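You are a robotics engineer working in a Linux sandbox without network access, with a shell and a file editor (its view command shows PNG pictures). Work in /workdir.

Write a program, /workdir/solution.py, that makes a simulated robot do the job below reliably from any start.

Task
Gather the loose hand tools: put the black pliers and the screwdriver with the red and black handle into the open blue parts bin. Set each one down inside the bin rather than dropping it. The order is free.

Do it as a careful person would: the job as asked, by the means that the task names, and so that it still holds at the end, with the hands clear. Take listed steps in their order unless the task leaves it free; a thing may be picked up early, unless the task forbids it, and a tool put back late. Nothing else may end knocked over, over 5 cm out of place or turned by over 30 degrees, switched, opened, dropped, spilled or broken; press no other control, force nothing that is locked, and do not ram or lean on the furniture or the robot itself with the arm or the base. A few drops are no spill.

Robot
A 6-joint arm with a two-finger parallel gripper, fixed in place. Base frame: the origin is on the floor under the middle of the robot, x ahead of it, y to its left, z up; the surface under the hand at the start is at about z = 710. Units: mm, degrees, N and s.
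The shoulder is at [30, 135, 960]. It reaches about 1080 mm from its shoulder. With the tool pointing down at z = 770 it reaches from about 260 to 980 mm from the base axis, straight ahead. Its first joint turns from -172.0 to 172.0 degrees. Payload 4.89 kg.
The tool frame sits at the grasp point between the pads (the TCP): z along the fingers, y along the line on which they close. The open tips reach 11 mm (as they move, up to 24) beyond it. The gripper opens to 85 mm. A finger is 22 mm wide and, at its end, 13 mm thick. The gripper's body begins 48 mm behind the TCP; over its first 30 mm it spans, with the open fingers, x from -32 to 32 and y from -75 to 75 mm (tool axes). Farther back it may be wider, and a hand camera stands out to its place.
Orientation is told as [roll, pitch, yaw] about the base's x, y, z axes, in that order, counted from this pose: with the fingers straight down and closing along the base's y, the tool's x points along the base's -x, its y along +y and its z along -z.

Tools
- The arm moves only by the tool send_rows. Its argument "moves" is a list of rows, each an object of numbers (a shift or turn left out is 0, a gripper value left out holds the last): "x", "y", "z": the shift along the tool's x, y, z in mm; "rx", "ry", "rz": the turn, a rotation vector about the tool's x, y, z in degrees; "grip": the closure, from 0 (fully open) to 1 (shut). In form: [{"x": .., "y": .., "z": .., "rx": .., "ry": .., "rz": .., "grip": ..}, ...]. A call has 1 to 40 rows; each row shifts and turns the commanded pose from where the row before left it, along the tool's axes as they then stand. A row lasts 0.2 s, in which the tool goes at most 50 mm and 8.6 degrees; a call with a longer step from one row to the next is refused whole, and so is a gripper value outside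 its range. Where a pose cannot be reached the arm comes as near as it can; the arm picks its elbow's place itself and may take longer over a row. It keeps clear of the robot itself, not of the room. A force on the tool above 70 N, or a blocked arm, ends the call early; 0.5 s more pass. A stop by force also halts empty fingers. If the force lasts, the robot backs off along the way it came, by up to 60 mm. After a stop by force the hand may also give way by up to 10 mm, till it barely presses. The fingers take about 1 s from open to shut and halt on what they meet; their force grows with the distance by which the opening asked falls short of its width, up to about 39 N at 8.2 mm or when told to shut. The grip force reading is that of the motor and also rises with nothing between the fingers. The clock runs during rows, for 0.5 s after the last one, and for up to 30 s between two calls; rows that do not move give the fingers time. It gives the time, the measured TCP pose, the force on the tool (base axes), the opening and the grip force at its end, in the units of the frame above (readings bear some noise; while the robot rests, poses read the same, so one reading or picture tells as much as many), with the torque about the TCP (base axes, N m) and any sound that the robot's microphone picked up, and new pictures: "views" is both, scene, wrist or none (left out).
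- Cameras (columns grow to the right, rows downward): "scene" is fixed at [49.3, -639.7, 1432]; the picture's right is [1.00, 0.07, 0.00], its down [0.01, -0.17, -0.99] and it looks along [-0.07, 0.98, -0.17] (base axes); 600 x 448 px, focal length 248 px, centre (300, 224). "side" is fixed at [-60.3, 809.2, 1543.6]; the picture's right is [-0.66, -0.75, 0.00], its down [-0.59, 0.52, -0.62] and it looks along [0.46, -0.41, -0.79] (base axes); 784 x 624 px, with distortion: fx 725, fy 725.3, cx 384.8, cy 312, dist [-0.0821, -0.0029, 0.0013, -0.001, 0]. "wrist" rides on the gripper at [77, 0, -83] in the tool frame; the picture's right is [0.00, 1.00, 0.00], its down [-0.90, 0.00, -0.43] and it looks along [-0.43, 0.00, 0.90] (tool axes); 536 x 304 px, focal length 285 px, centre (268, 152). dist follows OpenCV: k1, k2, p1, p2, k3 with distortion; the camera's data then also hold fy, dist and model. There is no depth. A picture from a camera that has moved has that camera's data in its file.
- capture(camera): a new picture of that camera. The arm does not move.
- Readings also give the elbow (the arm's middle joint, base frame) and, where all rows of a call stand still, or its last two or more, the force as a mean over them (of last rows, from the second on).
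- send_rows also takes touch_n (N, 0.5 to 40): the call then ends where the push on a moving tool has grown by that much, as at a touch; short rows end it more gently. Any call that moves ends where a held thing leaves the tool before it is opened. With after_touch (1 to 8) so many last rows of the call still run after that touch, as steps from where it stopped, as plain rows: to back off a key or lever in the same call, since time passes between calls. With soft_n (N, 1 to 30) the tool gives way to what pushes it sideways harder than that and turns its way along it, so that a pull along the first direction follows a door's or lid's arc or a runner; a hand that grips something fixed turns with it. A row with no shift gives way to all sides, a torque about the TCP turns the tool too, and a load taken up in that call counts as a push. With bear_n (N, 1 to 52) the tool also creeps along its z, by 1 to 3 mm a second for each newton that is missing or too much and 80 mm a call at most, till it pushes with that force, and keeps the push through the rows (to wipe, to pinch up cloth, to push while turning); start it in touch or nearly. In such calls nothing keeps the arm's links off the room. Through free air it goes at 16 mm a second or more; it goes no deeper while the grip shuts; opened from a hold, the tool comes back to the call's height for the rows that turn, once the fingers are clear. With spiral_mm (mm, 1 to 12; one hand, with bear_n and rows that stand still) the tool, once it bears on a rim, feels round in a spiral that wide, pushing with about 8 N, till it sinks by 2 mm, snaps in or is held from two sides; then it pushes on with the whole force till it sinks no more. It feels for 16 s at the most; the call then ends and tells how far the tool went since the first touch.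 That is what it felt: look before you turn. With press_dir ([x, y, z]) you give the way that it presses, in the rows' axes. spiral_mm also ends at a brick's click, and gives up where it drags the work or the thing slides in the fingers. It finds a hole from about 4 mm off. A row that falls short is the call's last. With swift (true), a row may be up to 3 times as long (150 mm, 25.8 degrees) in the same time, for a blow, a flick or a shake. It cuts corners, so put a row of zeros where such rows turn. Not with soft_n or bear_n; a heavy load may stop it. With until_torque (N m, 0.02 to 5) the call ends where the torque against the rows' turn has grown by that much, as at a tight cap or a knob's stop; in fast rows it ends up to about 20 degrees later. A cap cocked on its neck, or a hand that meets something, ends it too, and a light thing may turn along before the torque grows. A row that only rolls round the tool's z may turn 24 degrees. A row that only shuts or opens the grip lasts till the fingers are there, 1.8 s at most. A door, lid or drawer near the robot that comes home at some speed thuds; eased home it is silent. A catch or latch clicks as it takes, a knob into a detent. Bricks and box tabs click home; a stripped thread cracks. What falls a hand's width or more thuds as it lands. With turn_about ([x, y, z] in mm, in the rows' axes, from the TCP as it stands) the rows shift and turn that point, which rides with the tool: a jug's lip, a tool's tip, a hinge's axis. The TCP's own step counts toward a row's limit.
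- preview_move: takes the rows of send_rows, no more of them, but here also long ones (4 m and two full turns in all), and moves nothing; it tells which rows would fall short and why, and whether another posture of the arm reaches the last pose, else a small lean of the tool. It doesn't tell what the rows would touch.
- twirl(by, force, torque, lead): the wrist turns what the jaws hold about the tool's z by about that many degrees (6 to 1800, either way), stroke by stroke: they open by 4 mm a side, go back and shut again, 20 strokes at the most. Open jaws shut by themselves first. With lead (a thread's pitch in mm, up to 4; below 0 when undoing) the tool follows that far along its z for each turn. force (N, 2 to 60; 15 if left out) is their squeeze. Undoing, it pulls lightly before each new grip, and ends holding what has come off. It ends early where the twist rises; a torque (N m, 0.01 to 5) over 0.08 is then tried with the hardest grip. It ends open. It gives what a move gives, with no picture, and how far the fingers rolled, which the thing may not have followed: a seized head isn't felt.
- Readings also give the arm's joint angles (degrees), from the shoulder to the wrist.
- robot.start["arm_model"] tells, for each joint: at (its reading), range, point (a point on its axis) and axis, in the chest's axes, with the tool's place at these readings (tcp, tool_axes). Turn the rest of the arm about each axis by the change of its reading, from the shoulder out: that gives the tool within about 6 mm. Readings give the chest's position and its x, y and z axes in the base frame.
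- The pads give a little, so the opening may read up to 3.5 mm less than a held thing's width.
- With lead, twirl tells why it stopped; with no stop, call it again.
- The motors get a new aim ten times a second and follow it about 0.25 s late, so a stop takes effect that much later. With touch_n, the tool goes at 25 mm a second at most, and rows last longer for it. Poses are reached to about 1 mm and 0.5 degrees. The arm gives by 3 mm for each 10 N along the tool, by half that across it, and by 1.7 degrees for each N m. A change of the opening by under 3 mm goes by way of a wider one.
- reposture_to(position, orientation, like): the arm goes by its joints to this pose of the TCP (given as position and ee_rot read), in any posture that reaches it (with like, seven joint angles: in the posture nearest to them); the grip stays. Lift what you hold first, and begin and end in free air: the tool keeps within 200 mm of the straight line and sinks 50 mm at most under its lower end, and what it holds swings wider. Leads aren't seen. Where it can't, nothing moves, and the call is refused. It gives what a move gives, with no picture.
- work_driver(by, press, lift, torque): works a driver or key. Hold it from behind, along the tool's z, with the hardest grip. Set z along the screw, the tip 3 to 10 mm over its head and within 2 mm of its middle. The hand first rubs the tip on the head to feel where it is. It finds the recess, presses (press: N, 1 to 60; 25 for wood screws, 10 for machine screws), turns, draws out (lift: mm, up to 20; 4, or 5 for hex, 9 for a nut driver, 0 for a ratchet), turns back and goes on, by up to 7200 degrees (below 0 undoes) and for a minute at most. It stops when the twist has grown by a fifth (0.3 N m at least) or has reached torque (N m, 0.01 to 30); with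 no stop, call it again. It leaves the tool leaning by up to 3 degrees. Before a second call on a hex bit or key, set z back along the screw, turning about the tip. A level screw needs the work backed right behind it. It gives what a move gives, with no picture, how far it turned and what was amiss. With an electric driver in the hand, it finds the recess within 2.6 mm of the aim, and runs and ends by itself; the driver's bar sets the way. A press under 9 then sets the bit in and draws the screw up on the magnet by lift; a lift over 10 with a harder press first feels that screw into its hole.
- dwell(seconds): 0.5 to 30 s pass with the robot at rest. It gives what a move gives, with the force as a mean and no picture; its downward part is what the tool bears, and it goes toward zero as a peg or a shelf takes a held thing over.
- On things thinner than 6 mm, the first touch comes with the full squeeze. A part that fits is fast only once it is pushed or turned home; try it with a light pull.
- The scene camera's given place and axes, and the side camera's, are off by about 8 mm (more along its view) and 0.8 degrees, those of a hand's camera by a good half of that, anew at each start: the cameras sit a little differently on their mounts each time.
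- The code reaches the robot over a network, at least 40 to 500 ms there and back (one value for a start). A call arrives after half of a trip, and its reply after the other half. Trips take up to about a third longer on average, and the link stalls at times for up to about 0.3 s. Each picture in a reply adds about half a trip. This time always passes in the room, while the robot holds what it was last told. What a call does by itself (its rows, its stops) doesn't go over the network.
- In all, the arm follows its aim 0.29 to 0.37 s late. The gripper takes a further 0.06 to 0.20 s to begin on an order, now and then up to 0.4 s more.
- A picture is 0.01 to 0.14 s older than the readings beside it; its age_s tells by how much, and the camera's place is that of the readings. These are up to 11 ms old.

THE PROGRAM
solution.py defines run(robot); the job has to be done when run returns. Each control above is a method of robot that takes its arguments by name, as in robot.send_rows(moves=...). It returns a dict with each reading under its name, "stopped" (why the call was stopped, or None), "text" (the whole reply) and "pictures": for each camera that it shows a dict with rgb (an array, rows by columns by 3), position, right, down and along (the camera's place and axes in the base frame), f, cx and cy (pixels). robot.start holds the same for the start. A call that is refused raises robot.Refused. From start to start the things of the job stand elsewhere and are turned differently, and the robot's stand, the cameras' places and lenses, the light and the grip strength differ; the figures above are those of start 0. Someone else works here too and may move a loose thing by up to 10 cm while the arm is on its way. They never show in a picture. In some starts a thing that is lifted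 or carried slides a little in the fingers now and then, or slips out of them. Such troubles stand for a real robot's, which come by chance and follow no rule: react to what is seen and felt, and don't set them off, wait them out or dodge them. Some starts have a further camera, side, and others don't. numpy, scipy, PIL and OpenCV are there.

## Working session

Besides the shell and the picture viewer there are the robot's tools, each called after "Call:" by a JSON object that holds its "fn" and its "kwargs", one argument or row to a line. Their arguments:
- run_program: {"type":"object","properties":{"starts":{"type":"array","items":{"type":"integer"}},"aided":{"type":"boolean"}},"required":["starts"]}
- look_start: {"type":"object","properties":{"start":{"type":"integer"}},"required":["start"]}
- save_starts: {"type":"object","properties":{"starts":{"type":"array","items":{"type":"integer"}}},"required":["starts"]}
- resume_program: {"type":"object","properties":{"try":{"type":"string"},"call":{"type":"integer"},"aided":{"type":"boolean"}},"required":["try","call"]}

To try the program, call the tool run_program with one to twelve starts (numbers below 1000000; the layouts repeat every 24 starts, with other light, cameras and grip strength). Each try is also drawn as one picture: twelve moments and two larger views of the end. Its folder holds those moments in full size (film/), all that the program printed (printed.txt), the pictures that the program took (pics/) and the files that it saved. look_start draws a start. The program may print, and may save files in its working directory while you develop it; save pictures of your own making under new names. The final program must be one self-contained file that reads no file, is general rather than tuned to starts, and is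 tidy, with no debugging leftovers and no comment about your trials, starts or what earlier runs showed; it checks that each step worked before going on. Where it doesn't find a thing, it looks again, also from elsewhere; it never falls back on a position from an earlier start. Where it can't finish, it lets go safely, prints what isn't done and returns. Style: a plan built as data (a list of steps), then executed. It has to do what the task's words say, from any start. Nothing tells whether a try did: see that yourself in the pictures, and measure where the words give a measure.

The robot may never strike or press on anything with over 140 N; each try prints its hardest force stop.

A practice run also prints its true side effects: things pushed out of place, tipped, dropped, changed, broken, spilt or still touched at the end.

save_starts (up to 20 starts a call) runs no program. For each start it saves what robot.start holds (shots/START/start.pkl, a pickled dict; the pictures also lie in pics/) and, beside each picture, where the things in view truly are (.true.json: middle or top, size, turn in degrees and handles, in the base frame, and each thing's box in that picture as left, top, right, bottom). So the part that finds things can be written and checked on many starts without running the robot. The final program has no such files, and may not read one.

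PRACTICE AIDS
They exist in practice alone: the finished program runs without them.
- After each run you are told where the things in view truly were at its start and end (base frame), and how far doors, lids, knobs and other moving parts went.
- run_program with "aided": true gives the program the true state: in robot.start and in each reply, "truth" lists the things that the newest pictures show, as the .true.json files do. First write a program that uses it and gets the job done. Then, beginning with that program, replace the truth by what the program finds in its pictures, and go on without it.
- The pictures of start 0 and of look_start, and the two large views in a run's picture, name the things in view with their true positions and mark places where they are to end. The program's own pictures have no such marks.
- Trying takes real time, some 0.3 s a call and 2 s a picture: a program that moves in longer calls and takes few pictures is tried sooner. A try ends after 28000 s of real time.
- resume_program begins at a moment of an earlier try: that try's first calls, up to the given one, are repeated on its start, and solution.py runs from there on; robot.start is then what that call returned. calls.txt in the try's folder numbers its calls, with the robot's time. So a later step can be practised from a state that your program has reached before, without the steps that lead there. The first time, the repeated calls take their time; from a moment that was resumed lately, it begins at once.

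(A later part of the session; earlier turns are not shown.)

```bash
cd /workdir && cat src/c_planning.py
```

```text
# ---------------------------------------------------------------- planning

SAFE_HEIGHT = 300  # of the TCP over the table, on the way between places
CARRY_HEIGHT = 178  # of the TCP over the table, at which a held tool clears the rim
RELEASE = 7  # by how much the fingers open to let go
WALL_MARGIN = np.array([6.0, 4.5])  # wanted room to the bin's end and side walls
SIGHT_TILT = 17  # of the line from the camera to what it looks at, against the fingers


def within_reach(hand):
    """The hand pose, moved toward the robot or away from it as far as the arm asks."""
    outward = heading(azimuth_of(hand.origin))
    for shift in sorted(range(-300, 150, 5), key=abs):
        arm = posture(hand.shifted(shift * outward))
        if arm.stretch <= ARM_STRETCH[1] and arm.elbow_room > 0:
            return hand.shifted(shift * outward)
    return hand


def vantage(target, distance, twists, lowest, tilt=0):
    """A hand pose that shows the target from above, or None if the arm reaches none.

    The hand is turned against the arm by one of the twists. The line of sight
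    is tilted as asked, and beyond that only as far as the arm's reach needs.
    """
    azimuth = azimuth_of(target)
    for swing, twist in itertools.product(sorted(range(-20, 50, 5), key=abs), twists):
        sight = turn(-swing * heading(azimuth + 90)) @ attitude(azimuth + twist, -tilt)
        axes, back = sight @ attitude(0, SIGHT_TILT) @ FINGERS_DOWN, sight @ UP
        hand = Frame(target + distance * back - axes @ CAMERA_IN_HAND, axes)
        level = min(hand.origin[2], hand.out(hand_hull(FULL_GAP))[:, 2].min() + tip_reach(0))
        hand = hand.shifted(back * max(lowest - level, 0) / back[2])
        if can_reach(hand):
            return hand
    return None


def way_between(start, goal, stride):
    """Poses from start to goal, on an arc round the robot, that keep the last joint in its range."""
    def coordinates(hand):
        offset, fingers = hand.origin - SHOULDER, hand.axes[:, 2]
        lean = np.degrees(np.cross(-UP, fingers) / np.sinc(math.acos(min(-fingers[2], 1)) / np.pi))
        yaw = direction_of(-turn(-lean) @ hand.axes[:, 0])
        return np.array([math.hypot(*offset[:2]), direction_of(offset), offset[2], yaw, *lean[:2]])

    first = coordinates(start)
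    change = coordinates(goal) - first
    bearing_change, _, roll_change, _ = np.subtract(posture(goal), posture(start))
    change[3] = bearing_change - roll_change + wrap(change[3] - bearing_change + roll_change)
    length = math.hypot(change[0], (first[0] + max(change[0], 0)) * math.radians(change[1]), change[2])
    count = max(math.ceil(length / stride), math.ceil((abs(change[3]) + math.hypot(*change[4:])) / 8), 1)
    return [Frame(SHOULDER + radius * heading(azimuth) + z * UP, turn([*lean, 0]) @ attitude(yaw) @ FINGERS_DOWN)
            for radius, azimuth, z, yaw, *lean in np.linspace(first, first + change, count + 1)[1:]]


def hand_on(tool, grip, pitch=0, roll=0):
    """The hand's pose in the frame of a lying tool, with the shut fingertips just above the table."""
    axes = attitude(grip.skew, pitch, roll) @ FINGERS_DOWN
    lowest = (fingertips(grip.width) @ axes.T)[:, 2].min()
    depth = (tool.tip_clearance - tool.axis_height - lowest) / axes[2, 2]
    return Frame(np.append(grip.point, 0) + depth * axes[:, 2], axes)


def clutter_under(view, hand, gap):
    """The share of the ground under and just round the open fingers that looks unlike the ground near by."""
    pads = np.array([(x, side * (gap / 2 + y), 0) for x in range(-16, 17, 4) for y in range(1, 20, 3)
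                     for side in (1, -1)])
    surround = np.array([(x, y, 0) for x in range(-60, 61, 8) for y in range(-60, 61, 8)])
    level = Frame(hand.out(tip_reach(gap) * UP), attitude(hand.yaw))
    under, around = (view.project(level.out(points)) for points in (pads, surround))
    darker = view.sample(view.brightness, under) < 0.5 * np.median(view.sample(view.brightness, around))
    tinted = np.abs(view.sample(view.blueness, under) - np.median(view.sample(view.blueness, around))) > 0.13
    return np.mean((darker | tinted) & view.shows(under))


@dataclass(frozen=True, eq=False)
class Grasp:
    """A way to take a lying tool."""

    grip: Grip
    hand: Frame  # in the tool's frame
    held: ToolPose  # in tool axes, once the fingers have shut and turned the tool into line
    cost: float


def grasps(pose, penalties):
    """All ways to set the fingers round a lying tool, the plainest first."""
    tool, found = pose.tool, []
    for listed, pitch, roll in itertools.product(tool.grips, range(-30, 31, 5), range(-30, 31, 5)):
        lever = listed.width + FINGER_THICKNESS - min(tool.axis_height, listed.width / 2)
        if tool.tip_clearance + lever * math.sin(math.radians(abs(roll))) > tool.axis_height - 2:
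            continue
        side = np.sign(listed.point[1])
        straddles = side == 0
        spread = 0 if straddles or pose.spread < 3 else pose.spread  # a grip round both handles shuts them
        hand = turn_about(tool.pivot, attitude(-side * spread / 2)) * hand_on(tool, listed, pitch, roll)
        held = ToolPose(tool, hand.inverse(), spread)
        openings = {listed.opening, listed.width + RELEASE}
        for twist, opening in itertools.product((0, 12, -12, 24, -24) if straddles else (0,), openings):
            wider = straddles * 0.8 * max(pose.spread, 0) + 0.6 * abs(twist)
            grip = replace(listed, opening=min(opening + wider, FULL_GAP))
            cost = (grip.cost + penalties[grip.point] + 0.15 * abs(pitch) + 0.4 * abs(roll) + 0.5 * abs(twist)
                    + 3 * spread + 0.5 * (listed.opening - opening))
            found.append(Grasp(grip, turn_about(np.append(grip.point, 0), attitude(twist)) * hand, held, cost))
    return sorted(found, key=lambda grasp: grasp.cost)


def best_grasp(pose, view, bin_frame, penalties):
    """The best way to take a lying tool from which it can be set down in the bin, or None."""
    @functools.cache
    def leads_into_bin(held, gap):
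        return any(placements(held, gap, bin_frame))

    view.hide_tool(pose)
    best = None
    for grasp in grasps(pose, penalties):
        if best is not None and grasp.cost >= best.cost:
            break
        hand, opening = pose.frame * grasp.hand, grasp.grip.opening
        clearance = clearance_from_bin(bin_frame.into(hand.out(hand_hull(opening))))
        if clearance > 1.5 and can_reach(hand) and can_reach(hand.at_height(bin_frame.origin[2] + CARRY_HEIGHT)):
            cost = grasp.cost + 40 * clutter_under(view, hand, opening) + 30 / clearance
            if (best is None or cost < best.cost) and leads_into_bin(grasp.held, grasp.grip.width):
                best = replace(grasp, cost=cost)
    return best


def best_stroke(pose, bin_frame, obstacle):
    """A stroke of the shut fingertips that rolls a tool away from an obstacle, given by its direction, or else
    off a wall of the bin. Gives their first pose and their shift, or None.
    """
    def room(points):
        return clearance_from_bin(bin_frame.into(np.atleast_2d(points)))

    centre, across = pose.frame.out(pose.tool.stoutest), heading(pose.frame.yaw + 90)
    if obstacle is None and room(centre) > 42:
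        return None
    way = max((across, -across), key=lambda side: room(centre + 10 * side) if obstacle is None else -side @ obstacle)
    for length, lead, lean, yaw in itertools.product((34, 24), (7, 3), range(0, 26, 5), (180, 0, 150, -150, 30, -30)):
        tilt = turn(lean * np.cross(UP, way))
        start = Frame(centre + tilt @ ((pose.tool.axis_height + tip_reach(0)) * UP - lead * way),
                      tilt @ attitude(direction_of(way) + yaw) @ FINGERS_DOWN)
        end = start.shifted(length * way)
        if all(can_reach(hand) and room(hand.out(hand_hull(0))) > 2.5 for hand in (start, end)):
            return start, length * way
    return None


@dataclass(frozen=True, eq=False)
class Placement:
    """A way to set a held tool down: the hand at first touch and the tool, in the bin's frame."""

    hand: Frame
    pose: ToolPose
    gap: float
    cost: float


def floor_taken(pose, hand=None, gap=0):
    """The cells of the bin's floor that a tool covers, and the fingers if given."""
    centres, radii = pose.balls()
    if hand is not None:
        tips = [(x, side * (gap + RELEASE + FINGER_THICKNESS) / 2, tip_reach(gap)) for x in (-6, 6) for side in (1, -1)]
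        centres, radii = np.concatenate([centres, hand.out(np.array(tips))]), np.append(radii, [7] * 4)
    return draw_discs(centres, radii + 1, (38, 24)).ravel()


def placements(held, gap, bin_frame):
    """The ways to set down a tool that is held as given, in tool axes."""
    hull = hand_hull(gap + RELEASE)
    entry_level = bin_frame.origin[2] + CARRY_HEIGHT
    for end, skew, pitch, roll in itertools.product((0, 180), range(-20, 21, 5), range(-14, 15, 7), range(-15, 16, 5)):
        pose = replace(held, frame=Frame(np.zeros(3), attitude(end + skew, pitch, roll)))
        hand, body = pose.frame * held.frame.inverse(), pose.hull()
        height = FLOOR[2] - min(body[:, 2].min(), hand.out(fingertips(gap))[:, 2].min())
        outline = np.concatenate([body + (0, 4, 0), body - (0, 4, 0), hand.out(hull)])
        least, most = room_inside(outline + height * UP)
        margin = np.minimum((most - least) / 2, WALL_MARGIN)
        if margin.min() < 1:
            continue
        fall = max(height - FLOOR[2] - held.tool.axis_height, 0)
        cost = fall + 0.1 * (abs(pitch) + abs(roll)) + 3 * (WALL_MARGIN - margin).sum()
        spots = (np.unique(np.linspace(low, high, 3).round()) for low, high in zip(least + margin, most - margin))
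        for x, y in itertools.product(*spots):
            shift = IDENTITY.shifted(np.array([x, y, height]))
            goal = bin_frame * shift * hand
            if can_reach(goal) and can_reach(goal.at_height(entry_level)):
                yield Placement(shift * hand, pose.through(shift), gap, cost)


def best_placement(options, hand, stowed, later):
    """The option that keeps clear of the stowed tools and leaves room for the next one, or None.

    later holds the next tool's placements for each way in which it may come to be held.
    """
    def cheapest(choices):
        return heapq.nsmallest(1200, choices, key=lambda choice: choice.cost)

    def with_fingers(choices):
        return np.array([floor_taken(choice.pose, choice.hand, choice.gap) for choice in choices])

    options = cheapest(options)
    if not options:
        return None
    crowding = CELL ** 2 / 40
    costs = np.array([option.cost + 0.01 * np.linalg.norm(hand.step_to(option.hand)[3:]) for option in options])
    for pose in stowed:
        costs += crowding * with_fingers(options) @ floor_taken(pose)
    taken = np.array([floor_taken(option.pose) for option in options])
    for choices in filter(None, map(cheapest, later)):
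        shared = taken @ with_fingers(choices).T
        costs += (crowding * shared + [choice.cost for choice in choices]).min(axis=1) / len(later)
    return options[int(costs.argmin())]
```

```bash
cd /workdir && cat src/b_vision.py
```

```text
# ------------------------------------------------------------------ vision

BLUE = 0.18  # blueness from which a pixel counts as part of the bin
EDGE_BLEED = 0.3  # pixels by which a bright ground eats into a dark thing
CELL = 3.0  # size of a cell in the plan view in which tools are sought
TEMPLATE = 40  # half the size of a tool's template, in cells
FROM_AFAR = (4, 4, 0.2, 0.1, 0.1, 4, 4)  # expected errors of a lying tool's pose, for fit_tool
FROM_CLOSE_BY = (4, 4, 1.5, 0.3, 0.7, 4, 4)
IN_THE_HAND = (4, 1.5, 2, 1, 2, 2, 2)
LEANING = (10, 6, 3, 3, 3, 5, 5)


class View:
    """One wrist picture, with the colour measures that the finders use."""

    def __init__(self, picture, mount, hand, gap):
        red, green, blue = cv2.split(cv2.GaussianBlur(picture["rgb"].astype(np.float32), (0, 0), 0.8) + 4)
        self.blueness = (blue - red) / (blue + red)
        self.redness = (red - green) / (red + green) - np.maximum(green - blue, 0) / (green + blue)
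        self.brightness = green
        self.dark_tools = blue * green / red  # black and red are darker than table and bin in this one
        self.focal = picture["f"]
        self.centre = np.array([picture["cx"], picture["cy"]]) - 0.5
        self.reported = Frame(np.array(picture["position"], float),
                              np.column_stack([picture[axis] for axis in ("right", "down", "along")]))
        self.camera = self.reported * mount
        self.hand = hand
        self.open = np.ones(red.shape, np.uint8)  # where the hand does not hide the scene
        finger = [(x, gap / 2 + y, z) for x in (-14, 14) for y, z in
                  ((-2, tip_reach(gap) + 2), (15, tip_reach(gap) + 2), (-2, -45), (34, -38))]
        for side in (1, -1):
            self.hide(hand.out(np.array(finger) * (1, side, 1)))

    def project(self, points, camera=None):
        seen = (camera or self.camera).into(points)
        pixels = self.centre + self.focal * seen[..., :2] / np.maximum(seen[..., 2:], 1)
        return np.clip(pixels, -5000, 5000)

    def point_at(self, pixel, z):
        ray = self.camera.axes @ np.append((np.asarray(pixel) - self.centre) / self.focal, 1)
        return self.camera.origin + ray * (z - self.camera.origin[2]) / min(ray[2], -0.3)

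    def hide(self, points):
        cv2.fillConvexPoly(self.open, cv2.convexHull(self.project(points).astype(np.int32)), 0)

    def hide_tool(self, pose):
        for centre, radius in zip(*pose.balls()):
            self.hide(centre + (radius + 4) * unit(np.array(list(itertools.product((-1, 0.01, 1), repeat=3)))))

    def sample(self, image, pixels):
        return map_coordinates(image, [pixels[..., 1], pixels[..., 0]], order=1, output=np.float32)

    def shows(self, pixels):
        return self.sample(self.open, pixels) > 0.99

    def find_edges(self, pixels, normals, reach, tint):
        """Seeks a step within reach pixels along each normal: to a brighter colour, or to a bluer one
        (tint 1) or a less blue one (tint -1). Gives the steps' pixels and whether each is a clear one.
        """
        offsets = np.linspace(-1, 1, 41) * np.maximum(reach, 3)[:, None]
        probes = pixels[:, None] + offsets[..., None] * normals[:, None]
        profiles = [self.sample(self.brightness, probes), 100 * tint * self.sample(self.blueness, probes)]
        rise = np.maximum(gaussian_filter1d(profiles, 1.5, order=1, mode="nearest"), 0).sum(axis=0)
        rise[cv2.erode(self.shows(probes).astype(np.uint8), np.ones((1, 9), np.uint8)) == 0] = 0
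        rows, best = np.arange(len(pixels)), np.clip(rise.argmax(axis=1), 1, 39)
        before, peak, after = (rise[rows, best + k] for k in (-1, 0, 1))
        fraction = np.clip((after - before) / np.maximum(4 * peak - 2 * before - 2 * after, 1e-6), -1, 1)
        edges = probes[rows, best] + fraction[:, None] * (probes[:, 1] - probes[:, 0])
        inner, outer = edges - 2.5 * normals, edges + 2.5 * normals
        brighter = self.sample(self.brightness, outer) > 1.3 * self.sample(self.brightness, inner)
        tinted = tint * (self.sample(self.blueness, outer) - self.sample(self.blueness, inner)) > 0.1
        clear = (brighter | tinted) & self.shows(inner) & self.shows(outer)
        return edges + EDGE_BLEED * brighter[:, None] * normals, clear


def fit_outline(outline, sight, spread, reaches):
    """Adjusts parameters, from zero, until an outline lies on the edges in the pictures.

    outline(x) gives the outline's pixels. sight(x, reach) gives their normals,
    the edges found near them, which of those are clear, which points are in
    view, and the pixels per mm. spread tells how far each parameter is
    expected to go. Gives the parameters and the share of the outline in view
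    that lies on an edge.
    """
    x = np.zeros(len(spread))
    for reach in reaches:
        normals, edges, clear, shown, scale = sight(x, reach)
        used = clear & shown
        tolerance = np.maximum(0.15 * reach * scale, 0.4)[used]

        def misfit(trial):
            error = ((outline(trial) - edges) * normals).sum(axis=1)[used] / tolerance
            return np.concatenate([np.sign(error) * np.sqrt(np.log1p(error ** 2)), trial / spread])

        x = least_squares(misfit, x, x_scale=spread, max_nfev=12).x
    error = np.abs(((outline(x) - edges) * normals).sum(axis=1))
    return x, (used & (error < np.maximum(1.2 * scale, 1.2))).sum() / max(shown.sum(), 20)


def bin_overlap(views, slack=1):
    """A function that tells how well a bin at some frame covers the views' blue, from 0 to 1.

    So many cells of 4 by 4 pixels as slack tells count as covered in any case.
    """
    masks = []
    for view in views:
        blueness, shown = view.blueness[2::4, 2::4], view.open[2::4, 2::4] > 0
        sheen = (np.percentile(np.minimum(blueness, BLUE), 30) + BLUE) / 2  # the least blueness of a glossy wall
        masks.append((view, shown, blueness > BLUE, binary_fill_holes((blueness > sheen) | ~shown)))

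    def overlap(frame):
        both = either = slack
        for view, shown, blue, bluish in masks:
            drawn = np.zeros(blue.shape, np.uint8)
            for wall in (view.project(frame.out(BIN_WALLS)) - 2) / 4:
                cv2.fillConvexPoly(drawn, np.round(wall * 8).astype(np.int32), 1, shift=3)
            both += np.count_nonzero(drawn & bluish & shown)
            either += np.count_nonzero((drawn | blue) & shown)
        return both / either

    return overlap


def spot_bin(views, table):
    """The bin's rough frame, from the largest blue patch in the first view, or None."""
    view = views[0]
    blue = ((view.blueness > BLUE) & (view.open > 0)).astype(np.uint8)
    count, _, stats, middles = cv2.connectedComponentsWithStats(blue)
    if count < 2:
        return None
    largest = 1 + stats[1:, cv2.CC_STAT_AREA].argmax()
    middle = view.point_at(middles[largest], table + RIM[2] / 2)
    if stats[largest, cv2.CC_STAT_AREA] * (view.camera.into(middle)[2] / view.focal) ** 2 < 90 ** 2:
        return None
    overlap, results = bin_overlap(views), []
    for yaw in range(0, 360, 45):
        frame, stride = Frame(middle, attitude(yaw)).at_height(table), 32
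        score = overlap(frame)
        while stride >= 2:
            trials = [frame.nudged(sign * stride * way) for sign in (1, -1)
                      for way in np.diag([1, 1, 0, 0, 0, 0.5])[[0, 1, 5]]]
            scores = [overlap(trial) for trial in trials]
            if max(scores) > score:
                score, frame = max(scores), trials[int(np.argmax(scores))]
            else:
                stride /= 2
        results.append((score, frame))
    score, frame = max(results, key=lambda result: result[0])
    return frame if score > 0.55 else None


def fit_bin(views, guess, mount, calibrate=False):
    """Fits the rim. Gives the bin's frame, the camera's mounting error and the rim's support.

    Only with calibrate may the mounting error and the table's height change.
    """
    spread = np.array([10, 10, 4] + [15, 3, 3, 3, 0.4, 0.4, 0.4] * calibrate, float)

    def unpack(x):
        x = np.append(x, np.zeros(10 - len(x)))
        return guess.nudged([x[0], x[1], x[3], 0, 0, x[2]]), mount.nudged(x[4:])

    def outline(x, shift=0):
        frame, error = unpack(x)
        return np.concatenate([view.project(frame.out(RIM_POINTS + shift), view.reported * error) for view in views])

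    def sight(x, reach):
        frame, pixels = unpack(x)[0], outline(x)
        along = outline(x, RIM_TANGENTS) - pixels
        scale = np.linalg.norm(along, axis=1) + 1e-9
        normals = along[:, ::-1] * (1, -1) / scale[:, None]
        found = []
        for view, part in zip(views, np.split(np.arange(len(pixels)), len(views))):
            edges, clear = view.find_edges(pixels[part], normals[part], reach * scale[part], -1)
            clear &= view.sample(view.blueness, edges - 2.5 * normals[part]) > BLUE
            from_inside = ((RIM_POINTS - frame.into(view.camera.origin)) * RIM_NORMALS).sum(axis=1) > 5
            found.append((edges, clear, from_inside & view.shows(pixels[part])))
        return (normals, *map(np.concatenate, zip(*found)), scale)

    x, support = fit_outline(outline, sight, spread, (16, 8, 4, 2.5))
    return (*unpack(x), support)


def plan_view(view, z, bin_frame):
    """The picture as seen from straight above on the level z: what stands out, what is red, and cell (0, 0).

    On the table a tool stands out by being dark, in the bin by not being blue.
    """
    rows, columns = view.open.shape
    corners = np.array([view.point_at((x, y), z) for x in (0, columns) for y in (0, rows)])
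    low = np.maximum(corners.min(axis=0), view.camera.origin - 750)
    high = np.minimum(corners.max(axis=0), view.camera.origin + 750)
    x, y = np.meshgrid(np.arange(low[0], high[0], CELL), np.arange(low[1], high[1], CELL))
    cells = np.stack([x, y, np.full_like(x, z)], axis=-1)
    pixels = view.project(cells)
    shown = view.shows(pixels)
    light, blueness = view.sample(view.dark_tools, pixels), view.sample(view.blueness, pixels)
    around = cv2.morphologyEx(light, cv2.MORPH_CLOSE, cv2.getStructuringElement(cv2.MORPH_ELLIPSE, (15, 15)))
    salience = (around - light) / (0.6 * around + 10)
    inside = over_bin(bin_frame.into(cells)) & shown
    if inside.any():
        salience[inside] = 1.7 - 2 * blueness[inside] / max(np.percentile(blueness[inside], 60), BLUE)
    redness = (view.sample(view.redness, pixels) - 0.06) / 0.15
    return np.clip(salience, 0, 1) * shown, np.clip(redness, 0, 1) * shown, np.array([low[0], low[1], z])


def draw_discs(centres, radii, half_size=(TEMPLATE, TEMPLATE)):
    """A plan of discs, in cells, with the origin in its middle."""
    image = np.zeros((2 * half_size[1] + 1, 2 * half_size[0] + 1), np.uint8)
    for (x, y), radius in zip((centres[:, :2] / CELL + half_size) * 8, radii / CELL * 8):
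        cv2.circle(image, (round(x), round(y)), round(radius), 1, -1, shift=3)
    return image.astype(np.float32)


@functools.cache
def tool_templates(tool):
    """For each turn and spread of a tool: its pose, and the kernels that match the layers of a plan view."""
    def contrast(part, rest):
        return (part / part.sum() - rest / rest.sum())[::-1, ::-1]

    templates = []
    for spread, yaw in itertools.product(tool.spreads, range(0, 360, 5)):
        pose = ToolPose(tool, Frame(np.zeros(3), attitude(yaw)), spread)
        (centres, radii), red = pose.balls(), tool.is_red
        ring = draw_discs(centres, radii + 9) - draw_discs(centres, radii + 2.5)
        kernels = [contrast(draw_discs(centres, np.maximum(radii - 2, 2.5)), ring)]
        if red.any():
            painted = draw_discs(centres[red], radii[red] * 0.55)
            kernels.append(contrast(painted, np.maximum(draw_discs(centres[~red], radii[~red] * 0.4) - painted, ring)))
        templates.append((pose, kernels))
    return templates


def spot_tool(view, tool, bin_frame):
    """The likeliest few poses of a tool that lies on the table or in the bin, with scores from 0 to 1."""
    *layers, corner = plan_view(view, bin_frame.origin[2] + tool.axis_height, bin_frame)
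    size = [fft.next_fast_len(length + 2 * TEMPLATE, real=True) for length in layers[0].shape]
    spectra = [fft.rfft2(layer, size) for layer in layers]
    matches = []
    for pose, kernels in tool_templates(tool):
        answers = [fft.irfft2(spectrum * fft.rfft2(kernel, size), size) for spectrum, kernel in zip(spectra, kernels)]
        _, peak, _, (column, row) = cv2.minMaxLoc(np.prod(np.maximum(answers, 0), axis=0))
        place = corner + CELL * np.array([column - TEMPLATE, row - TEMPLATE, 0])
        place += FLOOR[2] * UP * over_bin(bin_frame.into(place))
        matches.append((pose.through(IDENTITY.shifted(place)), peak ** (1 / len(kernels))))
    distinct = []
    for pose, score in sorted(matches, key=lambda match: -match[1]):
        if not any(pose.frame.is_near(other.frame, 60, 60) for other, _ in distinct):
            distinct.append((pose, score))
    return distinct[:3]


def fit_tool(views, guess, spread, about=np.zeros(3), reaches=(7, 4, 2.5, 2)):
    """Fits a tool's outline. Gives its pose and the outline's support.

    spread holds the expected errors of the shift, of the turn about the given
    point of the tool, and of the hinge.
    """
    tool, pivoted = guess.tool, guess.frame * IDENTITY.shifted(about)

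    def unpack(x):
        return ToolPose(tool, pivoted.nudged(x) * IDENTITY.shifted(-about), guess.spread + x[6])

    def outline(x):
        return np.concatenate([view.project(unpack(x).outline(view.camera.origin)[0]) for view in views])

    def sight_in(view, pose, reach):
        eye = view.camera.origin
        points, outward = pose.outline(eye)
        pixels = view.project(points)
        normals = view.project(points + outward) - pixels
        scale = np.linalg.norm(normals, axis=1) + 1e-9
        normals /= scale[:, None]
        centres, radii = pose.balls()
        passing = np.linalg.norm(np.cross(unit(points - eye)[:, None], centres - eye), axis=2)
        shown = (passing > radii - 0.7).all(axis=1) & view.shows(pixels) & ~tool.is_shiny
        return (normals, *view.find_edges(pixels, normals, reach * scale, 1), shown, scale)

    def sight(x, reach):
        return map(np.concatenate, zip(*(sight_in(view, unpack(x), reach) for view in views)))

    x, support = fit_outline(outline, sight, np.array(spread, float), reaches)
    return unpack(x), support


def fit_leaning(views, level):
    """Fits a tool that looks like the level one in the first view, but has one end propped up on something."""
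    ray, fits = views[0].camera.origin - level.frame.origin, []
    for pitch in (12, -12, 24, -24, 36, -36):
        guess = replace(level, frame=level.frame.nudged([0, 0, 0, 0, pitch, 0]))
        lift = level.hull()[:, 2].min() - guess.hull()[:, 2].min()
        guess = guess.through(IDENTITY.shifted(ray * lift / ray[2]))
        fits.append(fit_tool(views, guess, LEANING, reaches=(16, 10, 6, 4, 2.5, 2)))
    return max(fits, key=lambda fit: fit[1])
```

```bash
cd /workdir && cp -r src src_bak_1600 && ls runs | tail -30 && cat src/z_dev.py && cat tr.py && cat fault.py && cat fault2.py && cat ed.py
```

```text
019_start89
020_start86
020_start87
020_start90
020_start91
021_start86
022_start86
022_start87
022_start91
022_start92
023_start86
023_start91
023_start92
023_start93
024_start100
024_start101
024_start102
024_start103
024_start104
024_start105
024_start106
024_start107
024_start108
024_start109
024_start110
024_start111
025_start110
026_start110
027_start110
028_start110


# ---- development logging (not part of the final program)
import pickle as _pk, time as _tm, traceback as _tb
_LOG=[]; _run=run; _TR=[]
def _note(*a):
    _TR.append(' '.join(str(x) for x in a))
def _f(fr): return f"{np.round(fr.origin,1).tolist()} {np.round(Rotation.from_matrix(fr.axes).as_euler('xyz',degrees=True),1).tolist()}"
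class _Proxy:
    def __init__(s,r): s._r=r; s.start=r.start; s.Refused=r.Refused; _LOG.append(('start',dict(r.start))); s.c=Frame(np.array(r.start['position'],float),FINGERS_DOWN)
    def send_rows(s,**k):
        import sys
        names=[]; f=sys._getframe(1)
        while f and f.f_code.co_name!='carry_out':
            n=f.f_code.co_name
            if n not in('send','move','_w','<listcomp>','run'): names.append(n)
            f=f.f_back
        L=s._r.send_rows(**k); tag='/'.join(names[::-1]); L2=dict(L); _LOG.append((tag,L2))
        for w in k['moves']: s.c=s.c.nudged([w.get(q,0) for q in ('x','y','z','rx','ry','rz')])
        h=Frame(np.array(L['position'],float),attitude(*L['ee_rot'][::-1])@FINGERS_DOWN)
        if L['stopped']: s.c=Frame(np.array([*s.c.origin[:2],h.origin[2]]),s.c.axes) if 'as was asked' in L['stopped'] else h
        L2['err']=(h.origin-s.c.origin,s.c.step_to(h)[3:])
        _note(len(_LOG)-1,tag,L['clock'],'err',np.round(L2['err'][0],1).tolist(),L['position'],L['ee_rot'],'F',L['contact_force'],'Tq',L['ft_torque'],'gap',L['finger_gap'],L['finger_force'],'j',L['joint angles'][-1],'PIC' if L.get('pictures') else '',(L['stopped'] or '')[:60], L.get('sound',''))
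        return L
def _wrap(name,fmt):
    g=globals(); fn=g[name]
    def _w(*a,**k):
        t=_tm.process_time(); r=fn(*a,**k); _note('     ',name,fmt(r,a),f'({_tm.process_time()-t:.1f}s)'); _LOG[-1][1].setdefault('dbg',[]).append((name,fmt(r,a))); return r
    g[name]=_w
_wrap('spot_bin',lambda r,a:r and _f(r))
_wrap('fit_bin',lambda r,a:f"{_f(r[0])} mount {_f(r[1])} sup {r[2]:.2f} ov {bin_overlap(a[0])(r[0]):.2f}")
_wrap('spot_tool',lambda r,a:a[1].name+' '.join(f" {np.round(p.frame.origin[:2]).tolist()} {p.frame.yaw:.0f} sp {p.spread} sc {c:.2f};" for p,c in r))
_wrap('fit_tool',lambda r,a:f"{r[0].tool.name} {_f(r[0].frame)} sp {r[0].spread:.1f} sup {r[1]:.2f} inhand {_f(Frame(np.zeros(3),FINGERS_DOWN)*a[0][-1].hand.inverse()*r[0].frame)}")
_wrap('best_grasp',lambda r,a:r and f"{r.grip.point} sk {r.grip.skew} op {r.grip.opening:.0f} {_f(r.hand*Frame(np.zeros(3),FINGERS_DOWN))} cost {r.cost:.1f}")
_wrap('best_stroke',lambda r,a:r and f"{_f(r[0]*Frame(np.zeros(3),FINGERS_DOWN))} {np.round(r[1],1).tolist()}")
_wrap('best_placement',lambda r,a:r and f"tool {_f(r.pose.frame)} hand {_f(r.hand*Frame(np.zeros(3),FINGERS_DOWN))} cost {r.cost:.1f}")
_Job=Job; _JOBS=[]
class Job(_Job):
    def __init__(s,r): super().__init__(r); _JOBS.append(s)
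    def recover(s): _note('RECOVER',_tb.format_exc().strip().splitlines()[-1]); super().recover()
def run(robot):
    try: _run(_Proxy(robot))
    except Exception: print(_tb.format_exc()); _note(_tb.format_exc())
    finally:
        j=_JOBS[-1]; _LOG[0][1]['mount']=(j.mount.origin,j.mount.axes); _LOG[0][1]['table']=j.table
        _pk.dump(_LOG,open('log.pkl','wb')); open('trace.txt','w').write('\n'.join(_TR)+'\n')
import sys,re
# tr.py run first last : compact trace
d=sys.argv[1]; a=int(sys.argv[2]) if len(sys.argv)>2 else 0; b=int(sys.argv[3]) if len(sys.argv)>3 else 999
from dv import *
L,_=load_run('runs/'+d); on=a==0
for l in open(f'runs/{d}/trace.txt'):
    l=l.rstrip(); m=re.match(r'(\d+) ',l)
    if m:
        k=int(m[1]); on=a<=k<=b
        l=re.sub(r' (F|Tq) \[[^]]*\]','',l); l=re.sub(r'stopped in row (\d+): (the force on the tool ch.*)',r'TOUCH\1',l)
        t=L[k][1].get('truth')
        if t and 'PIC' in l: l+=' T:'+' '.join(f"{x['name'][6:9]}{[int(v) for v in x['centre']]}y{x['yaw']:.0f}t{x['tilt']}" for x in t if x['name'] in('black pliers','cross screwdriver'))
    if on:
        l=re.sub(r' \(\d+\.\ds\)| mount \[[^]]*\] \[[^]]*\]' if 'find_bin' not in l else '$^','',l).replace(', ',',').replace('.0,',',').replace('.0]',']').replace('np.float64','').replace('      ','  ').replace('search/','').replace('look_at/travel','look').replace('screwdriver','sd').replace('pliers','pl')
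        print(l[:200])

# ---- fault injection (development only)
_Job2=Job
class Job(_Job2):
    def __init__(s,r):
        super().__init__(r); s.rng=np.random.default_rng(int(r.start['pictures']['wrist']['rgb'].sum())); s.drops={PLIERS:1,SCREWDRIVER:2}
    def line_up(s):
        t=s.held.tool
        if s.drops[t]>0:
            s.drops[t]-=1
            entry=(s.bin*s.choose_placement().hand).at_height(s.table+CARRY_HEIGHT)
            way=way_between(s.arm.aim,entry,6)
            zone=[h for h in way if over_bin(s.bin.into(h.origin),70)] or way
            h=zone[s.rng.integers(len(zone))]
            s.carry(h); q=s.held.through(s.bin.inverse()*h).frame
            print('DROP',t.name,np.round(q.origin[:2]),round(q.yaw)); _note('DROP',t.name,np.round(q.origin[:2]),round(q.yaw))
            s.arm.set_gap(s.arm.gap+10); s.arm.move(); s.arm.set_gap(0); raise Slip('injected')
        return super().line_up()

# ---- fault injection (development only): lay the screwdriver against a wall
_Job2=Job
class Job(_Job2):
    def __init__(s,r):
        super().__init__(r); s.todo={PLIERS:['lean'],SCREWDRIVER:['marker','wall','lean']}; s.rng=np.random.default_rng(int(r.start['pictures']['wrist']['rgb'].sum()))
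    def shove(s,pose,way,dist):
        c=pose.frame.out(np.array([-48.,0,0]))
        for lean,yaw in itertools.product((0,10,20,25,30),(90,-90,0,180)):
            tilt=turn(-lean*np.cross(UP,way)); ax=tilt@attitude(direction_of(way)+yaw)@FINGERS_DOWN
            h=Frame(c-way*(16+19)-(15.5-9)*UP+tilt@UP*tip_reach(0),ax)
            if can_reach(h) and can_reach(h.shifted(way*dist)) and can_reach(h.at_height(s.table+CARRY_HEIGHT)) and all(clearance_from_bin(s.bin.into(q.out(hand_hull(0))))>0 for q in (h,h.shifted(way*dist))): break
        else:
            print('NO SHOVE'); return
        s.travel(h.at_height(s.table+CARRY_HEIGHT),gap=1); s.arm.move(h,stride=6,touch=5); s.arm.move(h.shifted(way*dist),stride=1.5,touch=8); s.arm.move(h); s.rise(SAFE_HEIGHT)
    def lay(s,frames,margin=1):
        for fr in frames:
            h=fr*s.held.frame.inverse()
            if can_reach(h) and can_reach(h.at_height(s.table+CARRY_HEIGHT)) and clearance_from_bin(s.bin.into(h.out(hand_hull(s.arm.gap+7))))>margin:
                s.travel(h.at_height(s.table+CARRY_HEIGHT+30)); s.arm.feel_down(h,3); t=s.held.tool; s.let_go()
                s.hints[t]=fr.origin; s.fallen.add(t); return fr
    def line_up(s):
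        t=s.held.tool
        while s.todo[t]:
            what=s.todo[t].pop(0); R=s.rng; fr=None
            if what=='lean':
                com=-45 if t is SCREWDRIVER else 5
                def fs():
                    for _ in range(60):
                        a=attitude(R.choice([0,180])+R.uniform(-25,25))
                        yield s.bin*Frame(np.array([R.uniform(75,100),R.uniform(-20,20),FRONT_HEIGHT+t.axis_height+4])-a[:,0]*com,a)
                fr=s.lay(f for f in fs() if np.abs(s.bin.into(f.out(np.array([[-100.,0,0],[100,0,0]])))[:,1]).max()<50)
            if what=='marker':
                m=[x for _,r in _LOG for x in r.get('truth',[]) if 'marker' in x['name']]
                if m:
                    c=np.array(m[-1]['centre'],float); c[2]=s.table+15.5; way=heading(m[-1]['yaw']+90); way*=np.sign(way@(s.taken_from.origin-c))
                    fr=s.lay(Frame(c+way*50+heading(m[-1]['yaw']+e)*48,attitude(m[-1]['yaw']+e)) for e in (0,180))
                    if fr: s.shove(ToolPose(t,fr),-way,22)
            if what=='wall':
                fs=[s.bin*Frame(heading(n)*(half+d)+15.5*UP+heading(n+e)*48,attitude(n+e,0,r)) for d in (40,46) for n,half in ((0,RIM[0]),(90,RIM[1]),(180,RIM[0]),(270,RIM[1])) for e in (90,-90) for r in (30,-30)]
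                fs=[f for f in fs if (f.out(np.array([-48.,0,0]))-s.bin.origin)@np.array([0,-1,0])>60]
                fr=s.lay(fs,0)
                if fr:
                    c=s.bin.into(fr.out(np.array([-48.,0,0]))); way=-s.bin.axes@(np.eye(3)[np.abs(c[:2]).argmax()]*np.sign(c))
                    s.shove(ToolPose(t,Frame(fr.origin,attitude(fr.yaw))),way,27)
            print('INJECT',t.name,what,bool(fr)); _note('INJECT',t.name,what,bool(fr))
            if fr: raise Slip('injected')
        return super().line_up()
PATIENCE=24
def sub(s,a,b):
    assert s.count(a)==1,(s.count(a),a)
    return s.replace(a,b)
def between(s,a,b,new):
    i=s.index(a); j=s.index(b,i) if b else len(s)
    return s[:i]+new+s[j:]
```

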